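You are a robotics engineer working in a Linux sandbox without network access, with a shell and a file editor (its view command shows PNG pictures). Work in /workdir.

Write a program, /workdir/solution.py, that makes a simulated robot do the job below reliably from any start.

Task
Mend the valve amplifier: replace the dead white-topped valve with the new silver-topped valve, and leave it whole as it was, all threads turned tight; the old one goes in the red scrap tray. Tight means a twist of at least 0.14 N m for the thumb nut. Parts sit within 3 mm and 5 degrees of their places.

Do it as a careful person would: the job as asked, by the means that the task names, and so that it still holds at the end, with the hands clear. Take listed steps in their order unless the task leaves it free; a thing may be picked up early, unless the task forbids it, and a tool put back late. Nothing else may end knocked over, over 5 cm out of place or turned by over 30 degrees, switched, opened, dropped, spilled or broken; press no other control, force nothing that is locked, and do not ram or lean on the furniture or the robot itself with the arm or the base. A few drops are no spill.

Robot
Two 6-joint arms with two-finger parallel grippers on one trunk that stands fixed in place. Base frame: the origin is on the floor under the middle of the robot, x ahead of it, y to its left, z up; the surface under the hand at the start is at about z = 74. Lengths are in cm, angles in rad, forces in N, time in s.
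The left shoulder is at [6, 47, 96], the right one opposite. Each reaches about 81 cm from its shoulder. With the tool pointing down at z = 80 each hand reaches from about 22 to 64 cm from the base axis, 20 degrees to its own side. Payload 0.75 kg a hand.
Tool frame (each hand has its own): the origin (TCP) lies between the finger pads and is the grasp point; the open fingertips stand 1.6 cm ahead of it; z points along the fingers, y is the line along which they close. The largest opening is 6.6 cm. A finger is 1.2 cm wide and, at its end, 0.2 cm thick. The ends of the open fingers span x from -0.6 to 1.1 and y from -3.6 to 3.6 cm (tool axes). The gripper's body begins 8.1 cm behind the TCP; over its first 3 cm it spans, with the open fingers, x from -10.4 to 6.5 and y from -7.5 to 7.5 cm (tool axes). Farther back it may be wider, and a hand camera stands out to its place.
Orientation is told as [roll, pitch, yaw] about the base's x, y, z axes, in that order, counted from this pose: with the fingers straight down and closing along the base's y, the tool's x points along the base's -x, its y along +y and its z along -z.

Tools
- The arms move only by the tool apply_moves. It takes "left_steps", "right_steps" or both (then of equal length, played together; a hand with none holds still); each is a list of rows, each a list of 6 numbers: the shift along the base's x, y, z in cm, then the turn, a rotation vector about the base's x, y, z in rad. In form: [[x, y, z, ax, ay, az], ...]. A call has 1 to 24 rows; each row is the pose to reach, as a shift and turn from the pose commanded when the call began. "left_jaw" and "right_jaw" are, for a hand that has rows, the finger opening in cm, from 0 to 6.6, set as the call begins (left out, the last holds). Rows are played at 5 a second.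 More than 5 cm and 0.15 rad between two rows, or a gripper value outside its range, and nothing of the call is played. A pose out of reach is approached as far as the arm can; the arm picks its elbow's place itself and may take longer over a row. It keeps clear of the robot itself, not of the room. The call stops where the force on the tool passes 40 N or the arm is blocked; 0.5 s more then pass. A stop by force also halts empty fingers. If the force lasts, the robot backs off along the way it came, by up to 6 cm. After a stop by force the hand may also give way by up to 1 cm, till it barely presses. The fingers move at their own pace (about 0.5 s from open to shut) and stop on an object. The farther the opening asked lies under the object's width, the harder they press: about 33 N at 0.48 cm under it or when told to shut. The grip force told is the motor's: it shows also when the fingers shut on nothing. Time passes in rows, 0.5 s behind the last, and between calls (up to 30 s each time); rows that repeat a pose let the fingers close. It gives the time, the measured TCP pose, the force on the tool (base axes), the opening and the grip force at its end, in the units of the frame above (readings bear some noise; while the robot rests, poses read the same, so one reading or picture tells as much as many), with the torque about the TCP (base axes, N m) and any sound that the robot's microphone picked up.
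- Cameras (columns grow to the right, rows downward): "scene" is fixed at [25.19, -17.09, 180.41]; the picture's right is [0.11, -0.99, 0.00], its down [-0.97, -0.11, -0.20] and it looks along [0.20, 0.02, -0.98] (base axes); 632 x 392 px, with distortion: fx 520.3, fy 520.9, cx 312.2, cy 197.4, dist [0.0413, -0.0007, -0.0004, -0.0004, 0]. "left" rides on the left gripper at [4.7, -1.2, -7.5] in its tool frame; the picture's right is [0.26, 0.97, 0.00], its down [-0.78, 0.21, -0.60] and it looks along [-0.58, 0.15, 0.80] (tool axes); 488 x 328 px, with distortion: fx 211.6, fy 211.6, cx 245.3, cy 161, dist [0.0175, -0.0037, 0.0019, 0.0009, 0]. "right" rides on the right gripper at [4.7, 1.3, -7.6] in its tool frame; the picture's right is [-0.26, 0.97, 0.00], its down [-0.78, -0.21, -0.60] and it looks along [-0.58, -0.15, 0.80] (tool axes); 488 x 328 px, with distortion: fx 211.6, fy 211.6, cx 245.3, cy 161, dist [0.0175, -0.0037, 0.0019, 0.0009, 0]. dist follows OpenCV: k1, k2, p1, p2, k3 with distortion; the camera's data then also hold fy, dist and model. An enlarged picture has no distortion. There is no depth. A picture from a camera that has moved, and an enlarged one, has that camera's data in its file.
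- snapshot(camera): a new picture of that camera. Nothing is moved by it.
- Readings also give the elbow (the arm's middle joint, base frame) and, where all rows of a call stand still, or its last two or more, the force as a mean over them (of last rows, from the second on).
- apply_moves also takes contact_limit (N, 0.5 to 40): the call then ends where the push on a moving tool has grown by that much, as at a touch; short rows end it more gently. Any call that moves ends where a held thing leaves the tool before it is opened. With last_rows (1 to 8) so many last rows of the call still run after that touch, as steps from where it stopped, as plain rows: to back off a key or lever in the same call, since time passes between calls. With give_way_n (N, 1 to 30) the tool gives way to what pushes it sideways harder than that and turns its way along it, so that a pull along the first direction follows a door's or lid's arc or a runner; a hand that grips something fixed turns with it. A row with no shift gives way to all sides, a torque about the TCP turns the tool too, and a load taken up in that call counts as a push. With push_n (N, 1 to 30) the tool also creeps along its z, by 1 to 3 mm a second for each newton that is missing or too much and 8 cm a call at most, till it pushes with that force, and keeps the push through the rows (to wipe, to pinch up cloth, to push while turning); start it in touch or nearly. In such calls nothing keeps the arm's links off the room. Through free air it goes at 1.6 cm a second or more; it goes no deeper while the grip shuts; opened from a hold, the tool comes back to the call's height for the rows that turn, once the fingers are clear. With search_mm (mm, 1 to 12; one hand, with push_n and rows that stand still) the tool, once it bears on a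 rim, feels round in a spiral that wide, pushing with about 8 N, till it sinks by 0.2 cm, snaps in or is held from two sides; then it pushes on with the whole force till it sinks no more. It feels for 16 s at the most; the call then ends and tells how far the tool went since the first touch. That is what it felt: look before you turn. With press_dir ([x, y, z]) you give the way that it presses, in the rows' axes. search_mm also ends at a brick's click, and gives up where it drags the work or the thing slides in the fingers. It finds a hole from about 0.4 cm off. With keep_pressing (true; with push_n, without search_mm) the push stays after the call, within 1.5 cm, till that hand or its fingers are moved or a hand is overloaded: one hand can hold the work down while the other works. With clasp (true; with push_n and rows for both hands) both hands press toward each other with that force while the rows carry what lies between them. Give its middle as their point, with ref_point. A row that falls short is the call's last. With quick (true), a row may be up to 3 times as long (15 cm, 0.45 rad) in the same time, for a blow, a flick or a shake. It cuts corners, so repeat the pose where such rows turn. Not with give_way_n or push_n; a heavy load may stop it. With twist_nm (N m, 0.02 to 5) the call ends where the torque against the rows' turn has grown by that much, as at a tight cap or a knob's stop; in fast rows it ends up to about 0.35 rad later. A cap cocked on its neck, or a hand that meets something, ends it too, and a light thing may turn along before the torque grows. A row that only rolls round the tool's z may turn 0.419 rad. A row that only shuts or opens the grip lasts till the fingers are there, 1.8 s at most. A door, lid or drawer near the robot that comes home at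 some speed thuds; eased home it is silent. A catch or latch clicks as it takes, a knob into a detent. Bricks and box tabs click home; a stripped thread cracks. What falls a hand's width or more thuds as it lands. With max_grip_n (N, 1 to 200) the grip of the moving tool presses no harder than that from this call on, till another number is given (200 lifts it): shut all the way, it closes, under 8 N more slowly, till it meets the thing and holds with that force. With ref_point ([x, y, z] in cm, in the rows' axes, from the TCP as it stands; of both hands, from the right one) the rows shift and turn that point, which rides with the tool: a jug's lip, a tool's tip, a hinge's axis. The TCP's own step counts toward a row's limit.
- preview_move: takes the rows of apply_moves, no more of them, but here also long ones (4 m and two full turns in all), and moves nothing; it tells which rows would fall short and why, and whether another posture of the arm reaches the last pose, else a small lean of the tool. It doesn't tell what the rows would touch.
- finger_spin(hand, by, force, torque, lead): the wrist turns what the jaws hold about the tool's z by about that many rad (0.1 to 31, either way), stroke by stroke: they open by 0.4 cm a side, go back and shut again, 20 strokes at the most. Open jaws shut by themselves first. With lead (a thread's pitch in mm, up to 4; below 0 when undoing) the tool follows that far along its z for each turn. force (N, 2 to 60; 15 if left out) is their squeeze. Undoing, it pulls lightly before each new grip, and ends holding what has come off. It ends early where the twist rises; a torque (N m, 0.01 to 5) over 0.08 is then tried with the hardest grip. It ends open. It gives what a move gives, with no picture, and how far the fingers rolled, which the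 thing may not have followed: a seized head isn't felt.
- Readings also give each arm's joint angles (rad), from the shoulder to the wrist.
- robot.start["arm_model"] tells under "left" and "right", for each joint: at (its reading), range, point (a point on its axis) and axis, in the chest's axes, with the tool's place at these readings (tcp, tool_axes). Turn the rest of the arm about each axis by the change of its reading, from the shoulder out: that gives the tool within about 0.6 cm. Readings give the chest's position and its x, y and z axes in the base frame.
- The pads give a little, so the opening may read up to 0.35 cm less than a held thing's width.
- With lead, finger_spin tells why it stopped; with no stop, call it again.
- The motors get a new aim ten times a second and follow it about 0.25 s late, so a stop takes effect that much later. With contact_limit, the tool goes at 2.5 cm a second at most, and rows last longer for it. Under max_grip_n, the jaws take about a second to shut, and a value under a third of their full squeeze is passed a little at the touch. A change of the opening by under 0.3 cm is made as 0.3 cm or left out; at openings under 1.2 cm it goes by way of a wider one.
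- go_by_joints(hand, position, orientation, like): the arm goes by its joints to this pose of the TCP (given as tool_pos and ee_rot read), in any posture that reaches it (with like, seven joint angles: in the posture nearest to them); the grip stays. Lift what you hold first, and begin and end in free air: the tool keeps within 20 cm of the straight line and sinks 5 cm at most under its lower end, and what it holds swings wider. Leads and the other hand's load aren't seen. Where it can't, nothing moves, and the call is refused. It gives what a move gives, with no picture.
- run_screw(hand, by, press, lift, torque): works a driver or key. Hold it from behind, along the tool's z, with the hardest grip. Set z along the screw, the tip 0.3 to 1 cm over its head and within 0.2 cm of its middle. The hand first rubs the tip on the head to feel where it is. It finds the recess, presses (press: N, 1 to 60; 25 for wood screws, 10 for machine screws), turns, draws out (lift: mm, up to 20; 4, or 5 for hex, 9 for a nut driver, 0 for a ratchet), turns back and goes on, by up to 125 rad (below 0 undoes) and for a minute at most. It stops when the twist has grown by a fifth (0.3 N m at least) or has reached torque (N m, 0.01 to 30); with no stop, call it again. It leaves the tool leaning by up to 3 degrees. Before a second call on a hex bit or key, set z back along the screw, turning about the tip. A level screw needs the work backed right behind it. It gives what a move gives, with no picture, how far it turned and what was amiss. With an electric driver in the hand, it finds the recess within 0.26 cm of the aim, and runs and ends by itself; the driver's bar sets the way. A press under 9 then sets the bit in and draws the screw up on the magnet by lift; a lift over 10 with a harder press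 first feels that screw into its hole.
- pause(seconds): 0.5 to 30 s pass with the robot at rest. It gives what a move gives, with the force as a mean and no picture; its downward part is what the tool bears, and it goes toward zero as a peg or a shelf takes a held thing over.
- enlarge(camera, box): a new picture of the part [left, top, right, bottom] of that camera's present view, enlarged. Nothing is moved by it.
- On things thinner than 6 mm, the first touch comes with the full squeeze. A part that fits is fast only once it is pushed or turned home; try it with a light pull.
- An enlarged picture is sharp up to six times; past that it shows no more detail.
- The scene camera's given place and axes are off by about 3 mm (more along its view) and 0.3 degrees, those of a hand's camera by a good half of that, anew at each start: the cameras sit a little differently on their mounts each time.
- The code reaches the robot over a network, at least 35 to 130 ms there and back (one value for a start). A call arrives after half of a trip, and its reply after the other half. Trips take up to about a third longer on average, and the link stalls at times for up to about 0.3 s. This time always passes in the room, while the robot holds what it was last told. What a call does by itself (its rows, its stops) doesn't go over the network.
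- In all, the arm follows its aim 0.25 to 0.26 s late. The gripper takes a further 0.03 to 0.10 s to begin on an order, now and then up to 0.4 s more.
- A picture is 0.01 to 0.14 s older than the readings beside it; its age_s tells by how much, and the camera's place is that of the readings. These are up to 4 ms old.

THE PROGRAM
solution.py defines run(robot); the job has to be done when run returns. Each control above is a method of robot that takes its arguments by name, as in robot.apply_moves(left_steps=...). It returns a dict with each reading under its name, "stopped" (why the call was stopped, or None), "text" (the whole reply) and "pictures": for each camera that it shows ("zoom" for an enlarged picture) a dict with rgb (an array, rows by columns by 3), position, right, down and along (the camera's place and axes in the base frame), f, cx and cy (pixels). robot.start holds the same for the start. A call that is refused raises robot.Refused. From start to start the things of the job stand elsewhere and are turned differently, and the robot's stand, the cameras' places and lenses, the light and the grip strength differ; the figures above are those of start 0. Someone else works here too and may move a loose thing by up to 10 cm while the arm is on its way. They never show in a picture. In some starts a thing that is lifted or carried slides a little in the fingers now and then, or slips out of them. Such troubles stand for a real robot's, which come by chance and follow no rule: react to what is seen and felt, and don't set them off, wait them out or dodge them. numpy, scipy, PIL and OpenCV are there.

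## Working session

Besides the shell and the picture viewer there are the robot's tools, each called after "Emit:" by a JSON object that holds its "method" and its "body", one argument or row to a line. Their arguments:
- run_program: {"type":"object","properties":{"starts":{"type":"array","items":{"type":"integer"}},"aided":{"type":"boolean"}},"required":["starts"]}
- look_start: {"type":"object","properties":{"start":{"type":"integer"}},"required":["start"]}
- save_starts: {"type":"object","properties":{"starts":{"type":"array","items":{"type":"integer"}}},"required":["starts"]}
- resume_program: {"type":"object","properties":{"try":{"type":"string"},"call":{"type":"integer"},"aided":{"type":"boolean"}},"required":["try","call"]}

Start 0 reads:
time: 0.0
left_tool_pos: [28.35, 5.38, 109.04]
left_ee_rot: [0.014, 0.009, -0.004]
left_contact_force: [-0.1, -1.1, -0.1]
left_torque: [-0.02, 0.0, 0.02]
left_grip_width: 6.6
left_gripper_force: 0.1
left_joint angles: [1.077, 0.471, 0.0, 0.796, 0.002, 1.89, 1.073]
left_elbow: [15.02, 30.3, 120.01]
right_tool_pos: [32.86, -25.88, 112.29]
right_ee_rot: [-0.009, 0.011, 0.002]
right_contact_force: [-0.5, 0.8, -1.0]
right_torque: [0.02, -0.02, 0.02]
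right_grip_width: 6.6
right_gripper_force: 0.2
right_joint angles: [0.667, -0.028, 0.0, 1.395, 0.0, 1.791, 0.665]
right_elbow: [9.99, -43.81, 126.2]
chest position: [-0.01, 0.02, 96.02]
chest axes: [[1.0, -0.0004, 0.0], [0.0004, 1.0, 0.0], [0.0, 0.0, 1.0]]
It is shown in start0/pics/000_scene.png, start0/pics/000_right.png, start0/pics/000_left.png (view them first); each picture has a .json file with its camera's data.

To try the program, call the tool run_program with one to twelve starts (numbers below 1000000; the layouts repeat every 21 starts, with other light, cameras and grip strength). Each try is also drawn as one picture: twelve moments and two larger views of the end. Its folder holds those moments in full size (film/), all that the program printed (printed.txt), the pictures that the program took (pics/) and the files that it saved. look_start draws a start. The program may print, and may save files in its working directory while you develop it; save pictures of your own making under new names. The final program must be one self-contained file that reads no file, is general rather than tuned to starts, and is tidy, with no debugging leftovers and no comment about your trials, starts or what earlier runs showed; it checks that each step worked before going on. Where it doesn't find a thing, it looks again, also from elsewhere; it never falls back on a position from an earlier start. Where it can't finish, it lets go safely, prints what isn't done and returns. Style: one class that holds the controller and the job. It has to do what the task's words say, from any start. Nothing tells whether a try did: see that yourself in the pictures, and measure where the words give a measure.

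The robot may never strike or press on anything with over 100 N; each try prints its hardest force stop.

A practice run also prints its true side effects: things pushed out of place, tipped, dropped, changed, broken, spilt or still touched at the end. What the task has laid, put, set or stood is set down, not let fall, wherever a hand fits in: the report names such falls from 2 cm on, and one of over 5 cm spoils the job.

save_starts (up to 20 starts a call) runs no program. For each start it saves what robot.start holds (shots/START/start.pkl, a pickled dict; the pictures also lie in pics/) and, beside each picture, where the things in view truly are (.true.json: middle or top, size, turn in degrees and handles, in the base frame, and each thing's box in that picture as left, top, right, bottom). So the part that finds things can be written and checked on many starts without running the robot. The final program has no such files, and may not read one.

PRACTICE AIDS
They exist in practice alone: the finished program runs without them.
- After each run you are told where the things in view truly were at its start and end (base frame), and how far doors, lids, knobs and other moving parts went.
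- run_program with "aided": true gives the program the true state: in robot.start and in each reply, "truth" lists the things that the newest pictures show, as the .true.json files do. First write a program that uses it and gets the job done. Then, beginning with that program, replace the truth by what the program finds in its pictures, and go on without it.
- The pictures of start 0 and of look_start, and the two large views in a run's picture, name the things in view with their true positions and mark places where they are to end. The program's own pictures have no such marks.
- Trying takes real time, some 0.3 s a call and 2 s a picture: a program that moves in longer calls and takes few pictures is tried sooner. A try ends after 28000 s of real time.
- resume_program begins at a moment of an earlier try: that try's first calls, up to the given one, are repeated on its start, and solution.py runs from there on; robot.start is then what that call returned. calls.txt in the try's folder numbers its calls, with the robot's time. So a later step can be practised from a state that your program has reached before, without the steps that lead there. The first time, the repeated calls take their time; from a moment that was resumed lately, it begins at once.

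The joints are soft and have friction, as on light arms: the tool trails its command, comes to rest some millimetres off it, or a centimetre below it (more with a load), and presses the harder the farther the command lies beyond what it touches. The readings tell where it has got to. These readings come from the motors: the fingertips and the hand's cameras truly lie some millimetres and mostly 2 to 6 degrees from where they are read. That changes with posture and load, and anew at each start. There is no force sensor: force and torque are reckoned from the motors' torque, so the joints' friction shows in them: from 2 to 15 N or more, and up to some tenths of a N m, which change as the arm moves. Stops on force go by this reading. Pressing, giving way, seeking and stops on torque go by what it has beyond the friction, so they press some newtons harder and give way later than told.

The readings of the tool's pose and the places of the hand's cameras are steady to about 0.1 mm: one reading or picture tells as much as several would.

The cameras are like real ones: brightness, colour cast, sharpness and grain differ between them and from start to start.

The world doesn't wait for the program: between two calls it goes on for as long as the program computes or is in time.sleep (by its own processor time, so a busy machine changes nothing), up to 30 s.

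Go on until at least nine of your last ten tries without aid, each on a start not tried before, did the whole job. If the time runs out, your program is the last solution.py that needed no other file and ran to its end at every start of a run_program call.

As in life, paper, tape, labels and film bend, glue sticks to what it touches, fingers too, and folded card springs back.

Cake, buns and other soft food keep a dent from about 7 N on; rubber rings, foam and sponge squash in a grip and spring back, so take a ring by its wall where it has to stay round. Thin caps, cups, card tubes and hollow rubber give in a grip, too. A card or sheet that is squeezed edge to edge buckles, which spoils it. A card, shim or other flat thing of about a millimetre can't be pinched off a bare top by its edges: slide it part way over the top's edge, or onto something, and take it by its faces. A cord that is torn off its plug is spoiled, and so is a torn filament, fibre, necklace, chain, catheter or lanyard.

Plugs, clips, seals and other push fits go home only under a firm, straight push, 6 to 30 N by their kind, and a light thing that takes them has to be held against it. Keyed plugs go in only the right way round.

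```bash
cd /workdir; ls -laR . | head -50; cat start0/pics/*.json; nproc; free -g; python3 -c "import cv2, scipy, numpy; print(cv2.__version__, scipy.__version__, numpy.__version__)"
```

```text
.:
total 16
drwxr-xr-x  4 agent agent 4096 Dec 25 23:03 .
drwxr-xr-x 22 root  root  4096 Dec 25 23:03 ..
drwxr-xr-x  2 agent agent 4096 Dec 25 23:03 pics
drwxr-xr-x  3 agent agent 4096 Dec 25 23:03 start0

./pics:
total 8
drwxr-xr-x 2 agent agent 4096 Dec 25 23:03 .
drwxr-xr-x 4 agent agent 4096 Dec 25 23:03 ..

./start0:
total 12
drwxr-xr-x 3 agent agent 4096 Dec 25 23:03 .
drwxr-xr-x 4 agent agent 4096 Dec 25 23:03 ..
drwxr-xr-x 2 agent agent 4096 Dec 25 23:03 pics

./start0/pics:
total 812
drwxr-xr-x 2 agent agent   4096 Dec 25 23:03 .
drwxr-xr-x 3 agent agent   4096 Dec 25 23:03 ..
-rw-r--r-- 1 agent agent    271 Jan  1  1970 000_left.json
-rw-r--r-- 1 agent agent 229690 Jan  1  1970 000_left.png
-rw-r--r-- 1 agent agent    277 Jan  1  1970 000_right.json
-rw-r--r-- 1 agent agent 221687 Jan  1  1970 000_right.png
-rw-r--r-- 1 agent agent    276 Jan  1  1970 000_scene.json
-rw-r--r-- 1 agent agent 352120 Jan  1  1970 000_scene.png
{"position": [23.63, 4.08, 116.56], "right": [-0.2523, 0.9676, 0.013], "down": [0.7811, 0.1957, 0.5928], "along": [0.571, 0.1597, -0.8052], "f": 211.6, "cx": 245.3, "cy": 161.0, "fy": 211.6, "dist": [0.0175, -0.0037, 0.0019, 0.0009, 0], "model": "radial", "age_s": 0.055}{"position": [28.23, -24.58, 119.88], "right": [0.2541, 0.9671, -0.0132], "down": [0.7826, -0.1975, 0.5903], "along": [0.5683, -0.1603, -0.8071], "f": 211.6, "cx": 245.3, "cy": 161.0, "fy": 211.6, "dist": [0.0175, -0.0037, 0.0019, 0.0009, 0], "model": "radial", "age_s": 0.032}{"position": [25.19, -17.09, 180.41], "right": [0.1113, -0.9938, 0.0], "down": [-0.9728, -0.1089, -0.2043], "along":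 [0.203, 0.0227, -0.9789], "f": 520.3, "cx": 312.2, "cy": 197.4, "fy": 520.9, "dist": [0.0413, -0.0007, -0.0004, -0.0004, 0], "model": "radial", "age_s": 0.071}2
               total        used        free      shared  buff/cache   available
Mem:               3           0           3           0           0           3
Swap:              0           0           0
4.12.0 1.16.1 2.3.5
```

View /workdir/start0/pics/000_scene.png

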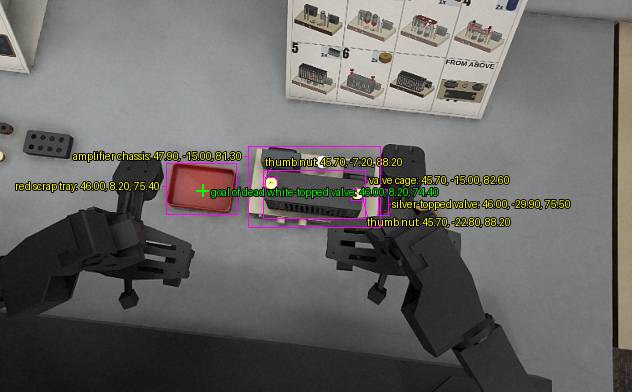

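View /workdir/start0/pics/000_right.png

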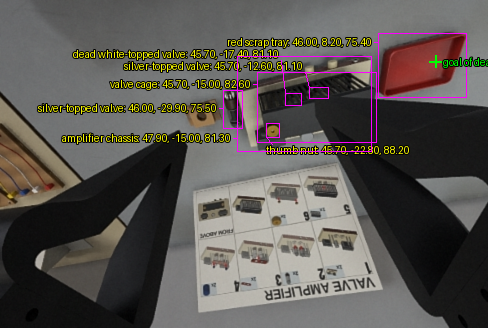

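View /workdir/start0/pics/000_left.png

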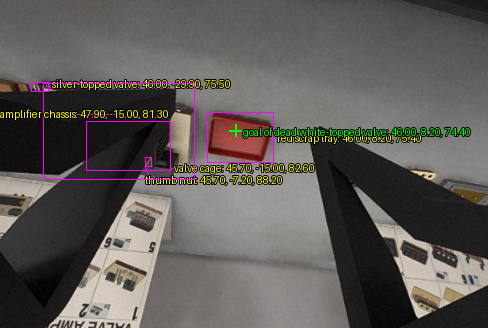

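Emit:
{"method": "save_starts", "body": {
  "starts": [0,1,2,3,4,5,6,7,8,9,10,11,12,13,14,15,16,17,18,19]
}}

```text
shots/0: start.pkl, pics/000_scene.true.json, pics/000_right.true.json, pics/000_left.true.json
shots/1: start.pkl, pics/000_scene.true.json, pics/000_right.true.json, pics/000_left.true.json
shots/2: start.pkl, pics/000_scene.true.json, pics/000_right.true.json, pics/000_left.true.json
shots/3: start.pkl, pics/000_scene.true.json, pics/000_right.true.json, pics/000_left.true.json
shots/4: start.pkl, pics/000_scene.true.json, pics/000_right.true.json, pics/000_left.true.json
shots/5: start.pkl, pics/000_scene.true.json, pics/000_right.true.json, pics/000_left.true.json
shots/6: start.pkl, pics/000_scene.true.json, pics/000_right.true.json, pics/000_left.true.json
shots/7: start.pkl, pics/000_scene.true.json, pics/000_right.true.json, pics/000_left.true.json
shots/8: start.pkl, pics/000_scene.true.json, pics/000_right.true.json, pics/000_left.true.json
shots/9: start.pkl, pics/000_scene.true.json, pics/000_right.true.json, pics/000_left.true.json
shots/10: start.pkl, pics/000_scene.true.json, pics/000_right.true.json, pics/000_left.true.json
shots/11: start.pkl, pics/000_scene.true.json, pics/000_right.true.json, pics/000_left.true.json
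shots/12: start.pkl, pics/000_scene.true.json, pics/000_right.true.json, pics/000_left.true.json
shots/13: start.pkl, pics/000_scene.true.json, pics/000_right.true.json, pics/000_left.true.json
shots/14: start.pkl, pics/000_scene.true.json, pics/000_right.true.json, pics/000_left.true.json
shots/15: start.pkl, pics/000_scene.true.json, pics/000_right.true.json, pics/000_left.true.json
shots/16: start.pkl, pics/000_scene.true.json, pics/000_right.true.json, pics/000_left.true.json
shots/17: start.pkl, pics/000_scene.true.json, pics/000_right.true.json, pics/000_left.true.json
shots/18: start.pkl, pics/000_scene.true.json, pics/000_right.true.json, pics/000_left.true.json
shots/19: start.pkl, pics/000_scene.true.json, pics/000_right.true.json, pics/000_left.true.json
```

Emit:
{"method": "look_start", "body": {
  "start": 1
}}

```text
time: 0.0
left_tool_pos: [34.47, 7.42, 103.9]
left_ee_rot: [0.012, 0.011, -0.003]
left_contact_force: [-0.7, 1.4, -0.3]
left_torque: [0.04, 0.03, 0.02]
left_grip_width: 6.6
left_gripper_force: 0.0
left_joint angles: [0.946, 0.49, 0.0, 0.941, 0.002, 1.728, 0.942]
left_elbow: [17.29, 31.29, 119.7]
right_tool_pos: [30.62, -17.57, 106.45]
right_ee_rot: [-0.01, 0.009, 0.004]
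right_contact_force: [0.2, -0.3, 0.2]
right_torque: [0.0, -0.01, 0.02]
right_grip_width: 6.6
right_gripper_force: 0.0
right_joint angles: [0.874, 0.091, 0.0, 1.443, 0.0, 1.621, 0.869]
right_elbow: [11.6, -40.4, 125.31]
chest position: [0.01, 0.01, 96.0]
chest axes: [[1.0, 0.0, 0.0], [0.0, 1.0, 0.0], [0.0, 0.0, 1.0]]
pictures: runs/002_start1/pics/000_scene.png, runs/002_start1/pics/000_right.png, runs/002_start1/pics/000_left.png
```

```bash
cd /workdir; cat shots/0/pics/000_scene.true.json; echo; cat shots/0/pics/000_right.true.json; echo; python3 -c "
import pickle
s=pickle.load(open('shots/0/start.pkl','rb'))
for k,v in s.items():
    if k=='pictures':
        for c,p in v.items(): print(c,{a:(b if a!='rgb' else b.shape) for a,b in p.items()})
    else: print(k,repr(v))
"
```

```text
{"time_s": 0.0, "things": [{"name": "valve cage", "centre": [45.7, -15.0, 82.6], "size": [18.0, 5.6, 9.8], "yaw": -90.0, "tilt": 0, "foot_top_z": [77.7, 87.5], "box": [263, 170, 365, 218]}, {"name": "silver-topped valve", "centre": [45.7, -12.6, 81.1], "size": [3.0, 3.0, 8.5], "yaw": -90.0, "tilt": 0, "foot_top_z": [76.8, 85.4]}, {"name": "silver-topped valve", "centre": [46.0, -29.9, 75.5], "size": [3.0, 3.0, 8.5], "yaw": 88.0, "tilt": 91, "foot_top_z": [73.6, 77.3], "box": [378, 189, 388, 215]}, {"name": "thumb nut", "centre": [45.7, -7.2, 88.2], "size": [2.2, 2.2, 1.4], "yaw": -90.0, "tilt": 0, "foot_top_z": [87.5, 88.9], "box": [265, 177, 277, 190]}, {"name": "thumb nut", "centre": [45.7, -22.8, 88.2], "size": [2.2, 2.2, 1.4], "yaw": -90.0, "tilt": 0, "foot_top_z": [87.5, 88.9], "box": [351, 188, 363, 200]}, {"name": "dead white-topped valve", "centre": [45.7, -17.4, 81.1], "size": [3.0, 3.0, 8.5], "yaw": -90.0, "tilt": 0, "foot_top_z": [76.8, 85.4]}, {"name": "amp scrap", "top": [46.0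, 8.2, 74.4], "size": [12.4, 8.4], "yaw": -90.0}, {"name": "red scrap tray", "centre": [46.0, 8.2, 75.4], "size": [13.0, 9.0, 2.8], "yaw": -90.0, "tilt": 0, "foot_top_z": [74.0, 76.8], "box": [166, 163, 236, 214]}, {"name": "amplifier chassis", "centre": [47.9, -15.0, 81.3], "size": [26.0, 14.7, 14.6], "yaw": -90.0, "tilt": 0, "foot_top_z": [74.0, 88.6], "box": [248, 146, 380, 227]}]}
{"time_s": 0.0, "things": [{"name": "valve cage", "centre": [45.7, -15.0, 82.6], "size": [18.0, 5.6, 9.8], "yaw": -90.0, "tilt": 0, "foot_top_z": [77.7, 87.5], "box": [257, 72, 376, 142]}, {"name": "silver-topped valve", "centre": [45.7, -12.6, 81.1], "size": [3.0, 3.0, 8.5], "yaw": -90.0, "tilt": 0, "foot_top_z": [76.8, 85.4], "box": [309, 87, 328, 98]}, {"name": "silver-topped valve", "centre": [46.0, -29.9, 75.5], "size": [3.0, 3.0, 8.5], "yaw": 88.0, "tilt": 91, "foot_top_z": [73.6, 77.3], "box": [223, 90, 242, 128]}, {"name": "thumb nut", "centre": [45.7, -7.2, 88.2], "size": [2.2, 2.2, 1.4], "yaw": -90.0, "tilt": 0, "foot_top_z": [87.5, 88.9]}, {"name": "thumb nut", "centre": [45.7, -22.8, 88.2], "size": [2.2, 2.2, 1.4], "yaw": -90.0, "tilt": 0, "foot_top_z": [87.5, 88.9], "box": [266, 123, 279, 137]}, {"name": "dead white-topped valve", "centre": [45.7, -17.4, 81.1], "size": [3.0, 3.0, 8.5], "yaw": -90.0, "tilt": 0, "foot_top_z": [76.8, 85.4], "box": [285, 93, 301, 105]}, {"name": "amp scrap", "top": [46.0, 8.2, 74.4], "size": [12.4, 8.4], "yaw": -90.0}, {"name": "red scrap tray", "centre": [46.0, 8.2, 75.4], "size": [13.0, 9.0, 2.8], "yaw": -90.0, "tilt": 0, "foot_top_z": [74.0, 76.8], "box": [378, 33, 466, 97]}, {"name": "amplifier chassis", "centre": [47.9, -15.0, 81.3], "size": [26.0, 14.7, 14.6], "yaw": -90.0, "tilt": 0, "foot_top_z": [74.0, 88.6], "box": [237, 56, 371, 151]}]}
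stopped None
text 'time: 0.0\nleft_tool_pos: [28.35, 5.38, 109.04]\nleft_ee_rot: [0.014, 0.009, -0.004]\nleft_contact_force: [-0.1, -1.1, -0.1]\nleft_torque: [-0.02, 0.0, 0.02]\nleft_grip_width: 6.6\nleft_gripper_force: 0.1\nleft_joint angles: [1.077, 0.471, 0.0, 0.796, 0.002, 1.89, 1.073]\nleft_elbow: [15.02, 30.3, 120.01]\nright_tool_pos: [32.86, -25.88, 112.29]\nright_ee_rot: [-0.009, 0.011, 0.002]\nright_contact_force: [-0.5, 0.8, -1.0]\nright_torque: [0.02, -0.02, 0.02]\nright_grip_width: 6.6\nright_gripper_force: 0.2\nright_joint angles: [0.667, -0.028, 0.0, 1.395, 0.0, 1.791, 0.665]\nright_elbow: [9.99, -43.81, 126.2]\nchest position: [-0.01, 0.02, 96.02]\nchest axes: [[1.0, -0.0004, 0.0], [0.0004, 1.0, 0.0], [0.0, 0.0, 1.0]]'
time 0.0
left_tool_pos [28.35, 5.38, 109.04]
left_ee_rot [0.014, 0.009, -0.004]
left_contact_force [-0.1, -1.1, -0.1]
left_torque [-0.02, 0.0, 0.02]
left_grip_width 6.6
left_gripper_force 0.1
left_joint angles [1.077, 0.471, 0.0, 0.796, 0.002, 1.89, 1.073]
left_elbow [15.02, 30.3, 120.01]
right_tool_pos [32.86, -25.88, 112.29]
right_ee_rot [-0.009, 0.011, 0.002]
right_contact_force [-0.5, 0.8, -1.0]
right_torque [0.02, -0.02, 0.02]
right_grip_width 6.6
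right_gripper_force 0.2
right_joint angles [0.667, -0.028, 0.0, 1.395, 0.0, 1.791, 0.665]
right_elbow [9.99, -43.81, 126.2]
chest position [-0.01, 0.02, 96.02]
chest axes [[1.0, -0.0004, 0.0], [0.0004, 1.0, 0.0], [0.0, 0.0, 1.0]]
scene {'position': array([ 25.19, -17.09, 180.41]), 'right': array([ 0.1113, -0.9938,  0.    ]), 'down': array([-0.9728, -0.1089, -0.2043]), 'along': array([ 0.203 ,  0.0227, -0.9789]), 'f': 520.3, 'cx': 312.2, 'cy': 197.4, 'fy': 520.9, 'dist': array([ 0.0413, -0.0007, -0.0004, -0.0004,  0.    ]), 'model': 'radial', 'age_s': 0.071, 'rgb': (392, 632, 3)}
right {'position': array([ 28.23, -24.58, 119.88]), 'right': array([ 0.2541,  0.9671, -0.0132]), 'down': array([ 0.7826, -0.1975,  0.5903]), 'along': array([ 0.5683, -0.1603, -0.8071]), 'f': 211.6, 'cx': 245.3, 'cy': 161.0, 'fy': 211.6, 'dist': array([ 0.0175, -0.0037,  0.0019,  0.0009,  0.    ]), 'model': 'radial', 'age_s': 0.032, 'rgb': (328, 488, 3)}
left {'position': array([ 23.63,   4.08, 116.56]), 'right': array([-0.2523,  0.9676,  0.013 ]), 'down': array([0.7811, 0.1957, 0.5928]), 'along': array([ 0.571 ,  0.1597, -0.8052]), 'f': 211.6, 'cx': 245.3, 'cy': 161.0, 'fy': 211.6, 'dist': array([ 0.0175, -0.0037,  0.0019,  0.0009,  0.    ]), 'model': 'radial', 'age_s': 0.055, 'rgb': (328, 488, 3)}
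arm_model {'left': {'at': [1.07704, 0.47141, 0.0, 0.79552, 0.00175, 1.89072, 1.07285], 'range': [[-3.05433, 3.05433], [-1.81514, 1.22173], [0.0, 0.0], [0.03491, 3.10669], [-3.05433, 3.05433], [-1.8326, 2.19911], [-3.05433, 3.05433]], 'point': [[6.0, 47.0, -4.81], [6.0, 47.0, 0.0], [6.0, 47.0, 0.0], [14.97, 30.33, 24.02], [24.01, 13.52, 30.01], [28.54, 5.12, 33.0], [28.44, 5.26, 22.52]], 'axis': [[0.0, 0.0, -1.0], [0.8806, 0.4739, 0.0], [0.0, 0.0, 0.0], [0.8806, 0.4739, 0.0], [-0.4522, 0.8402, -0.2992], [0.8808, 0.4734, -0.0017], [0.0091, -0.0133, 0.9999]], 'slides': [False, False, False, False, False, False, False], 'tcp': [28.36, 5.39, 13.03], 'tool_axes': [[-1.0, 0.0039, 0.0083], [0.004, 0.9999, 0.0133], [-0.0083, 0.0133, -0.9999]]}, 'right': {'at': [0.66637, -0.02827, 0.0, 1.39469, 0.00017, 1.79001, 0.6641], 'range': [[-3.05433, 3.05433], [-1.81514, 1.22173], [0.0, 0.0], [0.03491, 3.10669], [-3.05433, 3.05433], [-1.8326, 2.19911], [-3.05433, 3.05433]], 'point': [[6.0, -47.0, -4.8], [6.0, -47.0, 0.0], [6.0, -47.0, 0.0], [10.01, -43.84, 30.16], [25.41, -31.74, 34.21], [33.11, -25.68, 36.24], [32.98, -25.78, 25.77]], 'axis': [[0.0, 0.0, 1.0], [-0.6182, 0.7861, 0.0], [0.0, 0.0, 0.0], [-0.6182, 0.7861, 0.0], [0.7697, 0.6053, 0.2029], [-0.6182, 0.786, 0.0002], [-0.0118, -0.0091, -0.9999]], 'slides': [False, False, False, False, False, False, False], 'tcp': [32.88, -25.86, 16.27], 'tool_axes': [[-0.9999, -0.0014, 0.011], [-0.0015, 1.0, -0.009], [-0.011, -0.0091, -0.9999]]}}
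```

```bash
cd /workdir; python3 -c "
import pickle, numpy as np, cv2
ims=[]
for i in range(20):
    s=pickle.load(open(f'shots/{i}/start.pkl','rb'))
    im=s['pictures']['scene']['rgb'][:,:,::-1].copy()
    cv2.putText(im,str(i),(5,25),0,0.9,(0,255,255),2)
    ims.append(im)
for k in range(4):
    sub=ims[k*6:(k+1)*6]
    while len(sub)<6: sub.append(np.zeros_like(ims[0]))
    sub=[cv2.resize(x,(632,392)) for x in sub]
    cv2.imwrite(f'/tmp/m{k}.png',np.vstack([np.hstack(sub[0:2]),np.hstack(sub[2:4]),np.hstack(sub[4:6])]))
"
```

```text
(no output)
```

View /tmp/m0.png

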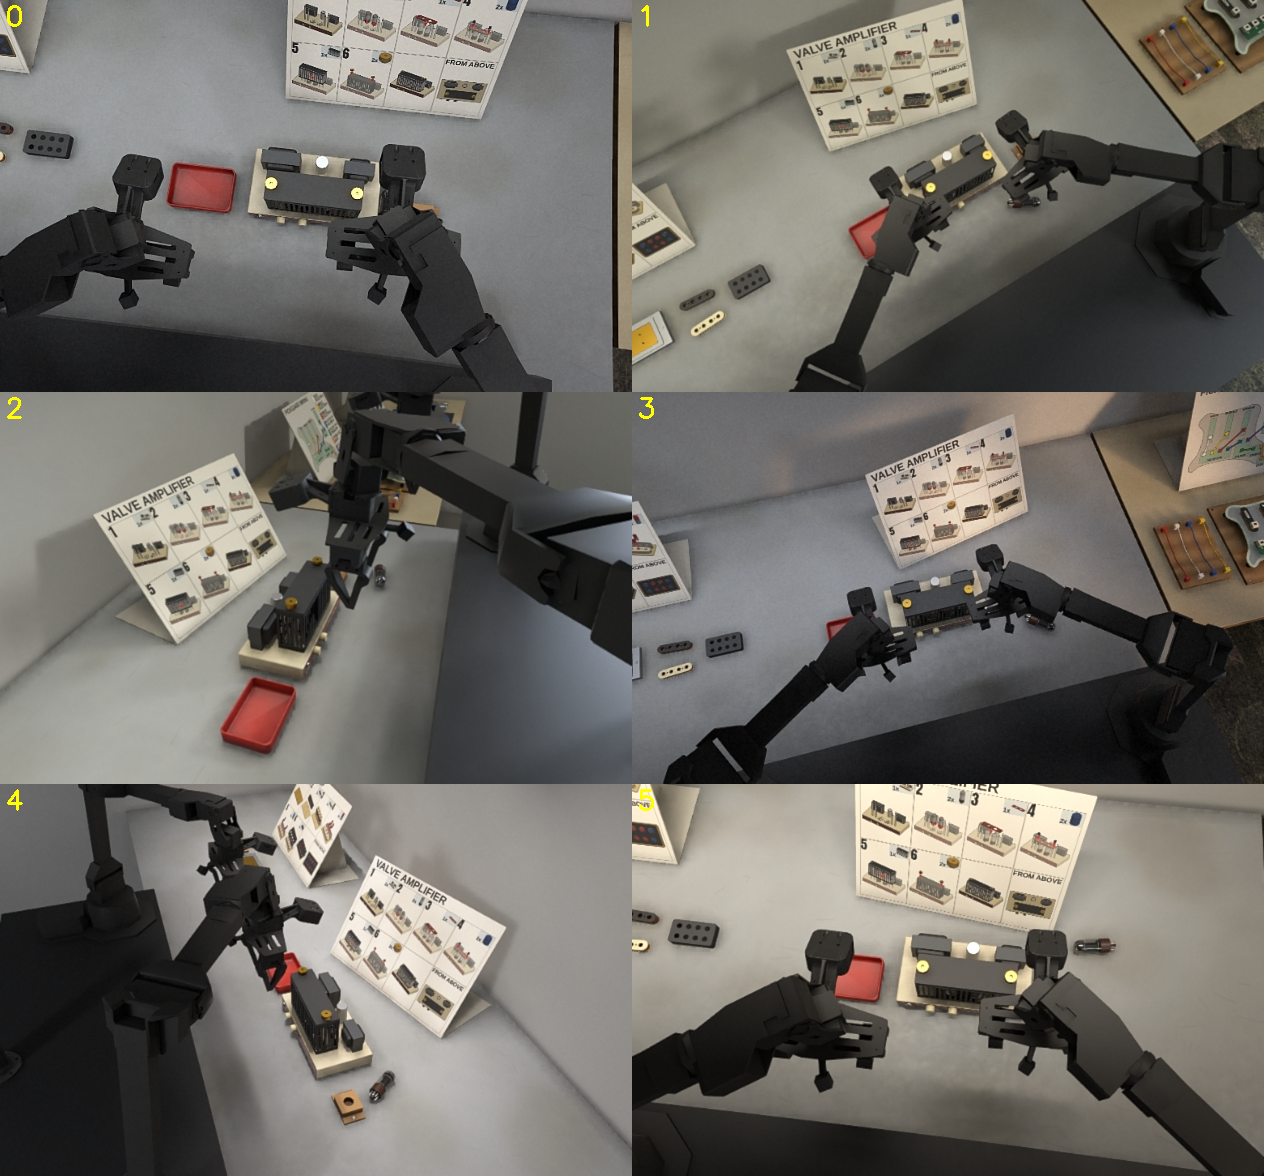

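View /tmp/m1.png

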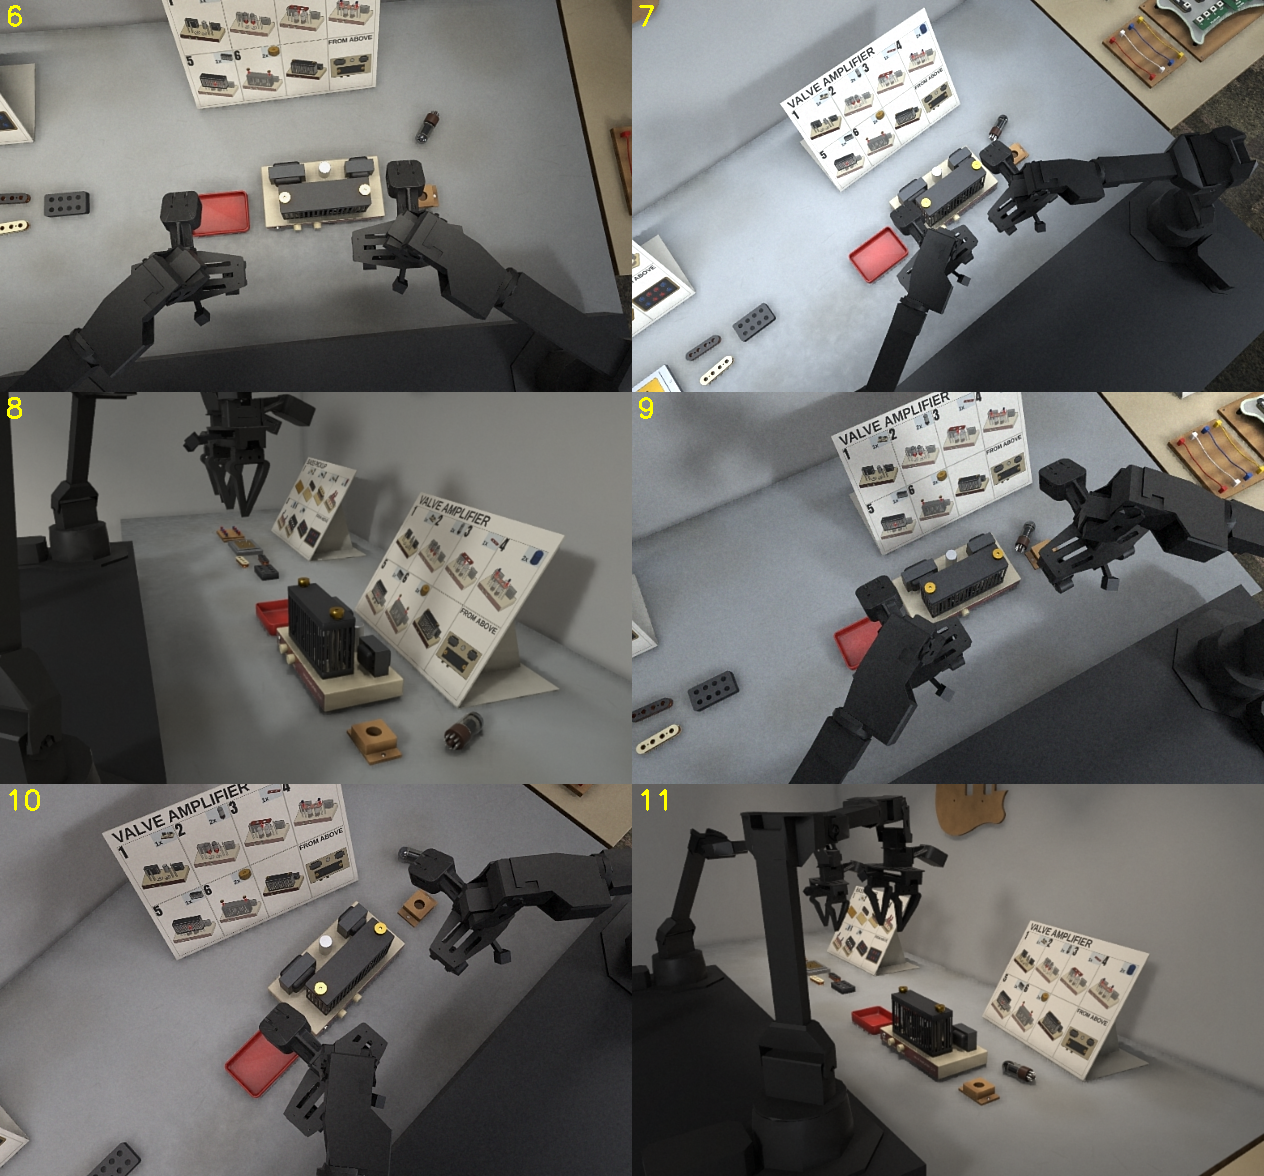

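View /tmp/m2.png

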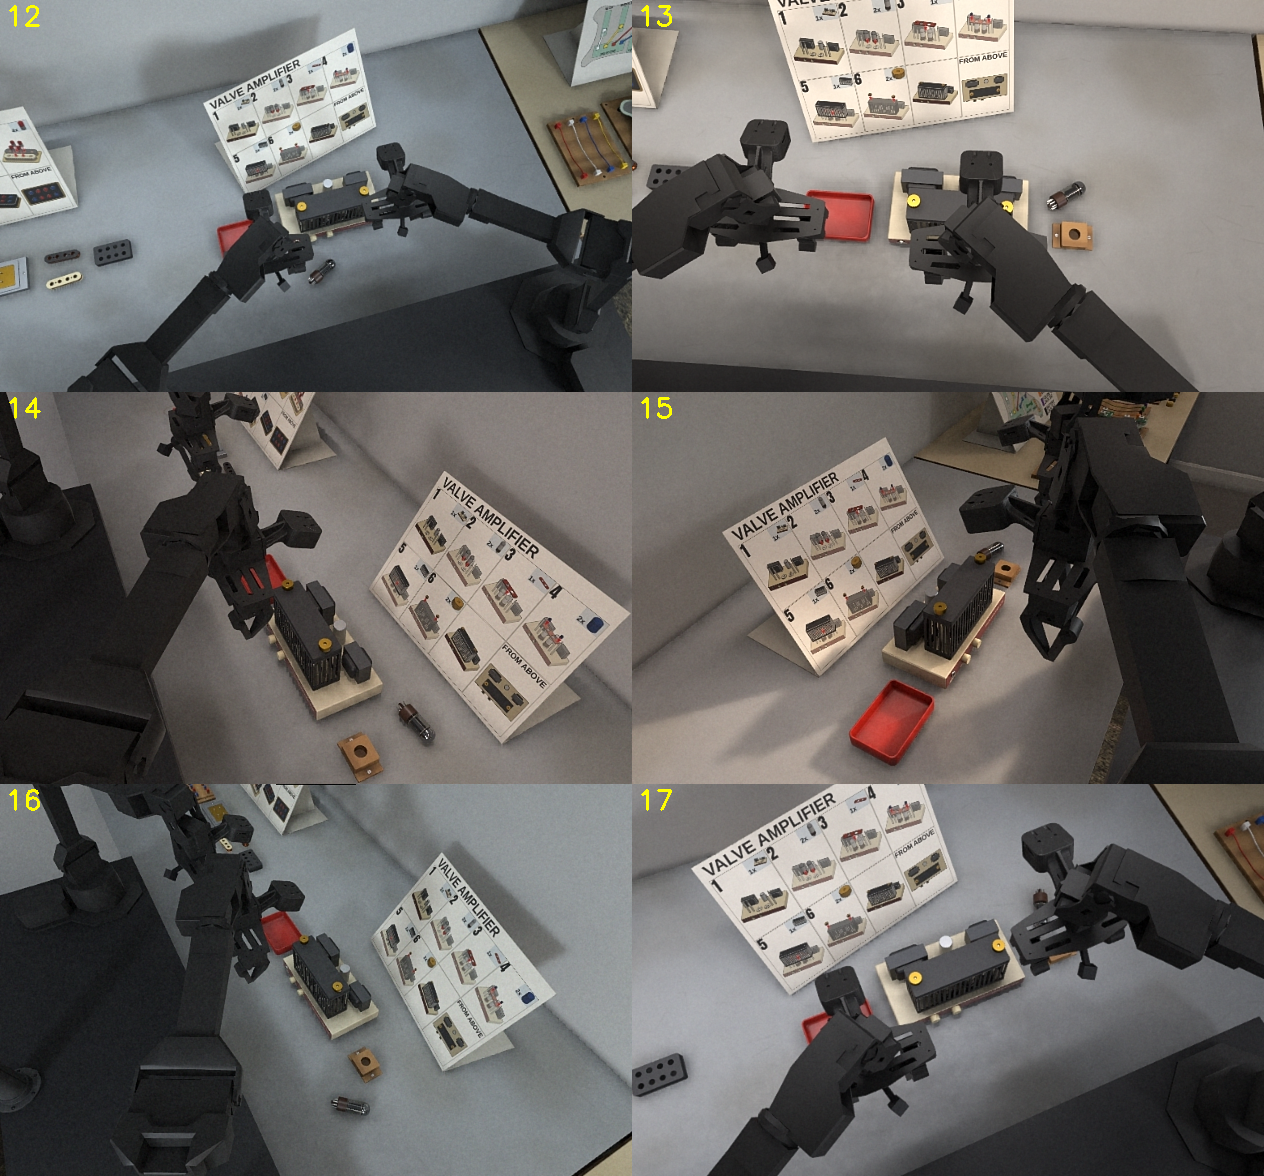

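```bash
cd /workdir; python3 -c "
import json,pickle
for i in range(20):
    d={}
    for c in ['scene','left','right']:
        for t in json.load(open(f'shots/{i}/pics/000_{c}.true.json'))['things']:
            d[(t['name'],tuple(t.get('centre',t.get('top'))))]=t
    s=pickle.load(open(f'shots/{i}/start.pkl','rb'))
    p=s['pictures']['scene']
    print(i,'cam',p['position'],p['f'],p['rgb'].shape, s['pictures']['right']['f'],s['pictures']['right']['rgb'].shape, 'sh', s['arm_model']['right']['point'][1], s['chest position'])
    for k,t in sorted(d.items()):
        if k[0] in('amp scrap',): continue
        print('    ',k[0][:14],k[1],t['yaw'],t.get('tilt'), t['size'] if i==0 or k[0][:3] not in ('val','sil','thu','dea','red','amp') else '')
" | head -120
```

```text
0 cam [ 25.19 -17.09 180.41] 520.3 (392, 632, 3) 211.6 (328, 488, 3) sh [6.0, -47.0, 0.0] [-0.01, 0.02, 96.02]
     amplifier chas (47.9, -15.0, 81.3) -90.0 0 [26.0, 14.7, 14.6]
     dead white-top (45.7, -17.4, 81.1) -90.0 0 [3.0, 3.0, 8.5]
     red scrap tray (46.0, 8.2, 75.4) -90.0 0 [13.0, 9.0, 2.8]
     silver-topped  (45.7, -12.6, 81.1) -90.0 0 [3.0, 3.0, 8.5]
     silver-topped  (46.0, -29.9, 75.5) 88.0 91 [3.0, 3.0, 8.5]
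     thumb nut (45.7, -22.8, 88.2) -90.0 0 [2.2, 2.2, 1.4]
     thumb nut (45.7, -7.2, 88.2) -90.0 0 [2.2, 2.2, 1.4]
     valve cage (45.7, -15.0, 82.6) -90.0 0 [18.0, 5.6, 9.8]
1 cam [ 13.8   13.77 204.57] 520.3 (392, 632, 3) 211.6 (328, 488, 3) sh [6.0, -47.0, 0.0] [0.01, 0.01, 96.0]
     amplifier chas (48.0, -10.0, 81.3) -90.0 0 
     dead white-top (45.7, -12.4, 81.1) -90.0 0 
     red scrap tray (46.0, 13.2, 75.4) -90.0 0 
     silver-topped  (33.6, -22.6, 75.5) -119.0 91 
     silver-topped  (45.7, -7.6, 81.1) -90.0 0 
     thumb nut (45.7, -17.8, 88.2) -90.0 0 
     thumb nut (45.7, -2.2, 88.2) -90.0 0 
     valve cage (45.7, -10.0, 82.6) -90.0 0 
2 cam [ 21.32  62.53 137.13] 438.5 (392, 632, 3) 211.6 (328, 488, 3) sh [6.0, -47.0, 0.0] [0.01, 0.02, 96.0]
     amplifier chas (47.9, -5.0, 81.3) -90.0 0 
     dead white-top (45.7, -7.4, 81.1) -90.0 0 
     red scrap tray (46.0, 18.2, 75.4) -90.0 0 
     silver-topped  (35.0, -31.5, 75.5) 102.0 91 
     silver-topped  (45.7, -2.6, 81.1) -90.0 0 
     thumb nut (45.7, -12.8, 88.2) -90.0 0 
     thumb nut (45.7, 2.8, 88.2) -90.0 0 
     valve cage (45.7, -5.0, 82.6) -90.0 0 
3 cam [ -1.18   5.18 207.34] 520.3 (392, 632, 3) 211.6 (328, 488, 3) sh [6.0, -47.0, 0.0] [0.0, 0.01, 96.0]
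     amplifier chas (48.0, -5.0, 81.3) -90.0 0 
     dead white-top (45.7, -7.4, 81.1) -90.0 0 
     red scrap tray (46.0, 18.2, 75.4) -90.0 0 
     silver-topped  (37.1, -30.9, 75.5) -127.0 91 
     silver-topped  (45.7, -2.6, 81.1) -90.0 0 
     thumb nut (45.7, -12.8, 88.2) -90.0 0 
     thumb nut (45.7, 2.8, 88.2) -90.0 0 
     valve cage (45.7, -5.0, 82.6) -90.0 0 
4 cam [ 15.57 -86.3  168.01] 520.3 (392, 632, 3) 211.6 (328, 488, 3) sh [6.0, -47.0, 0.0] [-0.01, 0.01, 96.0]
     amplifier chas (48.0, -5.0, 81.3) -90.0 0 
     dead white-top (45.7, -7.4, 81.1) -90.0 0 
     red scrap tray (46.0, 18.2, 75.4) -90.0 0 
     silver-topped  (54.2, -25.2, 75.5) 33.0 91 
     thumb nut (45.7, -12.8, 88.2) -90.0 0 
     thumb nut (45.7, 2.8, 88.2) -90.0 0 
     valve cage (45.7, -5.0, 82.6) -90.0 0 
5 cam [ 17.92  -4.6  176.18] 520.3 (392, 632, 3) 211.6 (328, 488, 3) sh [6.0, -47.0, 0.0] [0.02, -0.01, 96.0]
     amplifier chas (48.0, -5.0, 81.3) -90.0 0 
     dead white-top (45.7, -7.4, 81.1) -90.0 0 
     red scrap tray (46.0, 18.2, 75.4) -90.0 0 
     silver-topped  (45.7, -2.6, 81.1) -90.0 0 
     silver-topped  (58.5, -30.5, 75.5) 99.0 91 
     thumb nut (45.7, -12.8, 88.2) -90.0 0 
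     thumb nut (45.7, 2.8, 88.2) -90.0 0 
     valve cage (45.7, -5.0, 82.6) -90.0 0 
6 cam [ 28.73  -1.05 176.5 ] 458.2 (392, 632, 3) 211.6 (328, 488, 3) sh [6.0, -47.0, 0.0] [0.01, -0.01, 95.99]
     amplifier chas (48.0, -5.0, 81.3) -90.0 0 
     dead white-top (45.7, -7.4, 81.1) -90.0 0 
     red scrap tray (46.0, 18.2, 75.4) -90.0 0 
     silver-topped  (61.4, -30.6, 75.5) 145.0 91 
     thumb nut (45.7, -12.8, 88.2) -90.0 0 
     thumb nut (45.7, 2.8, 88.2) -90.0 0 
     valve cage (45.7, -5.0, 82.6) -90.0 0 
7 cam [ 11.68  20.28 205.03] 520.3 (392, 632, 3) 211.6 (328, 488, 3) sh [6.0, -47.0, 0.0] [-0.0, 0.02, 95.99]
     amplifier chas (47.9, -10.0, 81.3) -90.0 0 
     dead white-top (45.7, -12.4, 81.1) -90.0 0 
     red scrap tray (46.0, 13.2, 75.4) -90.0 0 
     silver-topped  (45.7, -7.6, 81.1) -90.0 0 
     silver-topped  (54.4, -34.1, 75.5) -67.0 91 
     thumb nut (45.7, -17.8, 88.2) -90.0 0 
     thumb nut (45.7, -2.2, 88.2) -90.0 0 
     valve cage (45.7, -10.0, 82.6) -90.0 0 
8 cam [ 16.93 -85.09 118.45] 512.4 (392, 632, 3) 211.6 (328, 488, 3) sh [6.0, -47.0, 0.0] [-0.02, -0.01, 96.01]
     amplifier chas (48.0, -10.0, 81.3) -90.0 0 
     dead white-top (45.7, -12.4, 81.1) -90.0 0 
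     red scrap tray (46.0, 13.2, 75.4) -90.0 0 
     silver-topped  (45.7, -7.6, 81.1) -90.0 0 
     silver-topped  (57.9, -35.2, 75.5) 28.0 91 
     thumb nut (45.7, -17.8, 88.2) -90.0 0 
     thumb nut (45.7, -2.2, 88.2) -90.0 0 
     valve cage (45.7, -10.0, 82.6) -90.0 0 
9 cam [ 15.74  10.39 173.77] 459.9 (392, 632, 3) 211.6 (328, 488, 3) sh [6.0, -47.0, 0.0] [-0.01, 0.0, 95.99]
     amplifier chas (48.0, -10.0, 81.3) -90.0 0 
     dead white-top (45.7, -12.4, 81.1) -90.0 0 
     red scrap tray (46.0, 13.2, 75.4) -90.0 0 
     silver-topped  (45.7, -7.6, 81.1) -90.0 0 
     silver-topped  (51.1, -30.2, 75.5) -52.0 91 
     thumb nut (45.7, -17.8, 88.2) -90.0 0 
     thumb nut (45.7, -2.2, 88.2) -90.0 0 
     valve cage (45.7, -10.0, 82.6) -90.0 0 
10 cam [ 31.2   19.54 176.94] 520.3 (392, 632, 3) 211.6 (328, 488, 3) sh [6.0, -47.0, 0.0] [-0.01, 0.0, 96.0]
     amplifier chas (48.0, -5.0, 81.3) -90.0 0 
     dead white-top (45.7, -7.4, 81.1) -90.0 0 
     red scrap tray (46.0, 18.2, 75.4) -90.0 0 
     silver-topped  (45.7, -2.6, 81.1) -90.0 0 
     silver-topped  (53.1, -35.3, 75.5) 24.0 91 
     thumb nut (45.7, -12.8, 88.2) -90.0 0 
     thumb nut (45.7, 2.8, 88.2) -90.0 0 
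     valve cage (45.7, -5.0, 82.6) -90.0 0 
11 cam [ -14.19 -110.15  127.5 ] 520.3 (392, 632, 3) 211.6 (328, 488, 3) sh [6.0, -47.0, 0.0] [-0.0, 0.0, 95.98]
     amplifier chas (47.9, -15.0, 81.3) -90.0 0 
     dead white-top (45.7, -17.4, 81.1) -90.0 0 
     red scrap tray (46.0, 8.2, 75.4) -90.0 0 
     silver-topped  (45.7, -12.6, 81.1) -90.0 0 
     silver-topped  (57.2, -36.2, 75.5) 98.0 91 
     thumb nut (45.7, -22.8, 88.2) -90.0 0 
     thumb nut (45.7, -7.2, 88.2) -90.0 0 
     valve cage (45.7, -15.0, 82.6) -90.0 0 
12 cam [  1.26  12.34 204.34] 520.3 (392, 632, 3) 211.6 (328, 488, 3) sh [6.0, -47.0, 0.0] [-0.0, 0.01, 96.02]
     amplifier chas (48.0, -5.0, 81.3) -90.0 0 
     dead white-top (45.7, -7.4, 81.1) -90.0 0 
     red scrap tray (46.0, 18.2, 75.4) -90.0 0 
     silver-topped  (32.3, 1.4, 75.5) -62.0 91 
     silver-topped  (45.7, -2.6, 81.1) -90.0 0 
     thumb nut (45.7, -12.8, 88.2) -90.0 0 
     thumb nut (45.7, 2.8, 88.2) -90.0 0 
     valve cage (45.7, -5.0, 82.6) -90.0 0 
13 cam [ 17.57 -14.39 171.77] 520.3 (392, 632, 3) 211.6 (328, 488, 3) sh [6.0, -47.0, 0.0] [-0.0, -0.01, 96.0]
     amplifier chas (48.0, -15.0, 81.3) -90.0 0 
     dead white-top (45.7, -17.4, 81.1) -90.0 0 
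     red scrap tray (46.0, 8.2, 75.4) -90.0 0 
     silver-topped  (45.7, -12.6, 81.1) -90.0 0 Exception ignored on flushing sys.stdout:
BrokenPipeError: [Errno 32] Broken pipe
```

```bash
cd /workdir; python3 -c "
import json,pickle
for i in range(20):
    d={}
    for c in ['scene','left','right']:
        for t in json.load(open(f'shots/{i}/pics/000_{c}.true.json'))['things']:
            d[(t['name'],tuple(t.get('centre',t.get('top'))))]=t
    s=pickle.load(open(f'shots/{i}/start.pkl','rb'))
    o=[]
    for k,t in sorted(d.items()):
        if k[0][:3]=='val' or k[0][:3]=='dea' or (k[0][:3]=='sil' and t['tilt']>5): o.append((k[0][:3],k[1][:2],t['yaw']))
    print(i,o, s['left_tool_pos'],s['right_tool_pos'])
"
```

```text
0 [('dea', (45.7, -17.4), -90.0), ('sil', (46.0, -29.9), 88.0), ('val', (45.7, -15.0), -90.0)] [28.35, 5.38, 109.04] [32.86, -25.88, 112.29]
1 [('dea', (45.7, -12.4), -90.0), ('sil', (33.6, -22.6), -119.0), ('val', (45.7, -10.0), -90.0)] [34.47, 7.42, 103.9] [30.62, -17.57, 106.45]
2 [('dea', (45.7, -7.4), -90.0), ('sil', (35.0, -31.5), 102.0), ('val', (45.7, -5.0), -90.0)] [31.42, 16.27, 104.01] [27.41, -8.97, 110.44]
3 [('dea', (45.7, -7.4), -90.0), ('sil', (37.1, -30.9), -127.0), ('val', (45.7, -5.0), -90.0)] [26.9, 10.65, 107.31] [31.63, -15.6, 104.05]
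4 [('dea', (45.7, -7.4), -90.0), ('sil', (54.2, -25.2), 33.0), ('val', (45.7, -5.0), -90.0)] [32.1, 14.79, 104.07] [32.83, -12.81, 103.94]
5 [('dea', (45.7, -7.4), -90.0), ('sil', (58.5, -30.5), 99.0), ('val', (45.7, -5.0), -90.0)] [26.89, 10.66, 108.95] [32.2, -14.4, 103.98]
6 [('dea', (45.7, -7.4), -90.0), ('sil', (61.4, -30.6), 145.0), ('val', (45.7, -5.0), -90.0)] [31.58, 15.87, 104.0] [32.22, -14.29, 103.99]
7 [('dea', (45.7, -12.4), -90.0), ('sil', (54.4, -34.1), -67.0), ('val', (45.7, -10.0), -90.0)] [27.69, 8.16, 107.92] [26.4, -11.63, 109.51]
8 [('dea', (45.7, -12.4), -90.0), ('sil', (57.9, -35.2), 28.0), ('val', (45.7, -10.0), -90.0)] [33.87, 9.87, 103.92] [31.74, -15.4, 106.11]
9 [('dea', (45.7, -12.4), -90.0), ('sil', (51.1, -30.2), -52.0), ('val', (45.7, -10.0), -90.0)] [27.71, 8.13, 107.61] [29.95, -18.84, 112.27]
10 [('dea', (45.7, -7.4), -90.0), ('sil', (53.1, -35.3), 24.0), ('val', (45.7, -5.0), -90.0)] [32.17, 14.66, 103.97] [32.62, -13.42, 103.96]
11 [('dea', (45.7, -17.4), -90.0), ('sil', (57.2, -36.2), 98.0), ('val', (45.7, -15.0), -90.0)] [34.5, 7.07, 103.86] [33.26, -25.31, 109.28]
12 [('dea', (45.7, -7.4), -90.0), ('sil', (32.3, 1.4), -62.0), ('val', (45.7, -5.0), -90.0)] [26.02, 12.6, 109.46] [32.31, -14.18, 103.95]
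13 [('dea', (45.7, -17.4), -90.0), ('sil', (53.4, -35.6), -55.0), ('val', (45.7, -15.0), -90.0)] [34.22, 8.62, 103.85] [30.78, -17.34, 106.22]
14 [('dea', (45.7, -7.4), -90.0), ('sil', (57.2, -26.0), -81.0), ('val', (45.7, -5.0), -90.0)] [36.59, 20.09, 104.01] [32.4, -13.96, 103.94]
15 [('dea', (50.7, -17.4), -90.0), ('sil', (56.6, -41.4), -109.0), ('val', (50.7, -15.0), -90.0)] [27.71, 8.29, 109.16] [36.43, -20.34, 104.0]
16 [('dea', (45.7, -7.4), -90.0), ('sil', (37.1, -33.7), -41.0), ('val', (45.7, -5.0), -90.0)] [27.24, 9.71, 106.47] [27.09, -9.87, 106.68]
17 [('dea', (45.7, -17.4), -90.0), ('sil', (54.9, -38.3), 155.0), ('val', (45.7, -15.0), -90.0)] [28.59, 3.59, 103.91] [34.04, -24.22, 110.01]
18 [('dea', (45.7, -17.4), -90.0), ('sil', (30.9, -18.3), 175.0), ('val', (45.7, -15.0), -90.0)] [34.56, 6.92, 103.85] [35.54, -21.95, 107.01]
19 [('dea', (50.7, -17.4), -90.0), ('sil', (35.5, -33.9), 104.0), ('val', (50.7, -15.0), -90.0)] [34.16, 8.81, 103.95] [29.11, -20.14, 113.04]
```

```bash
cd /workdir; cat > solution.py <<'E'
import numpy as np
from PIL import Image
def run(robot):
    print([m for m in dir(robot) if not m.startswith('_')])
    for i,b in enumerate([[360,95,470,200],[440,120,570,250],[350,170,450,270],[420,220,530,320],[250,180,410,330],[330,305,500,385],[435,310,495,365],[340,320,410,380]]):
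        r=robot.enlarge(camera='scene',box=b)
        p=r['pictures']['zoom']
        print(r['text'][:300], p['rgb'].shape,{k:v for k,v in p.items() if k!='rgb'})
    print(robot.start.get('truth'))
E
```

```text
(no output)
```

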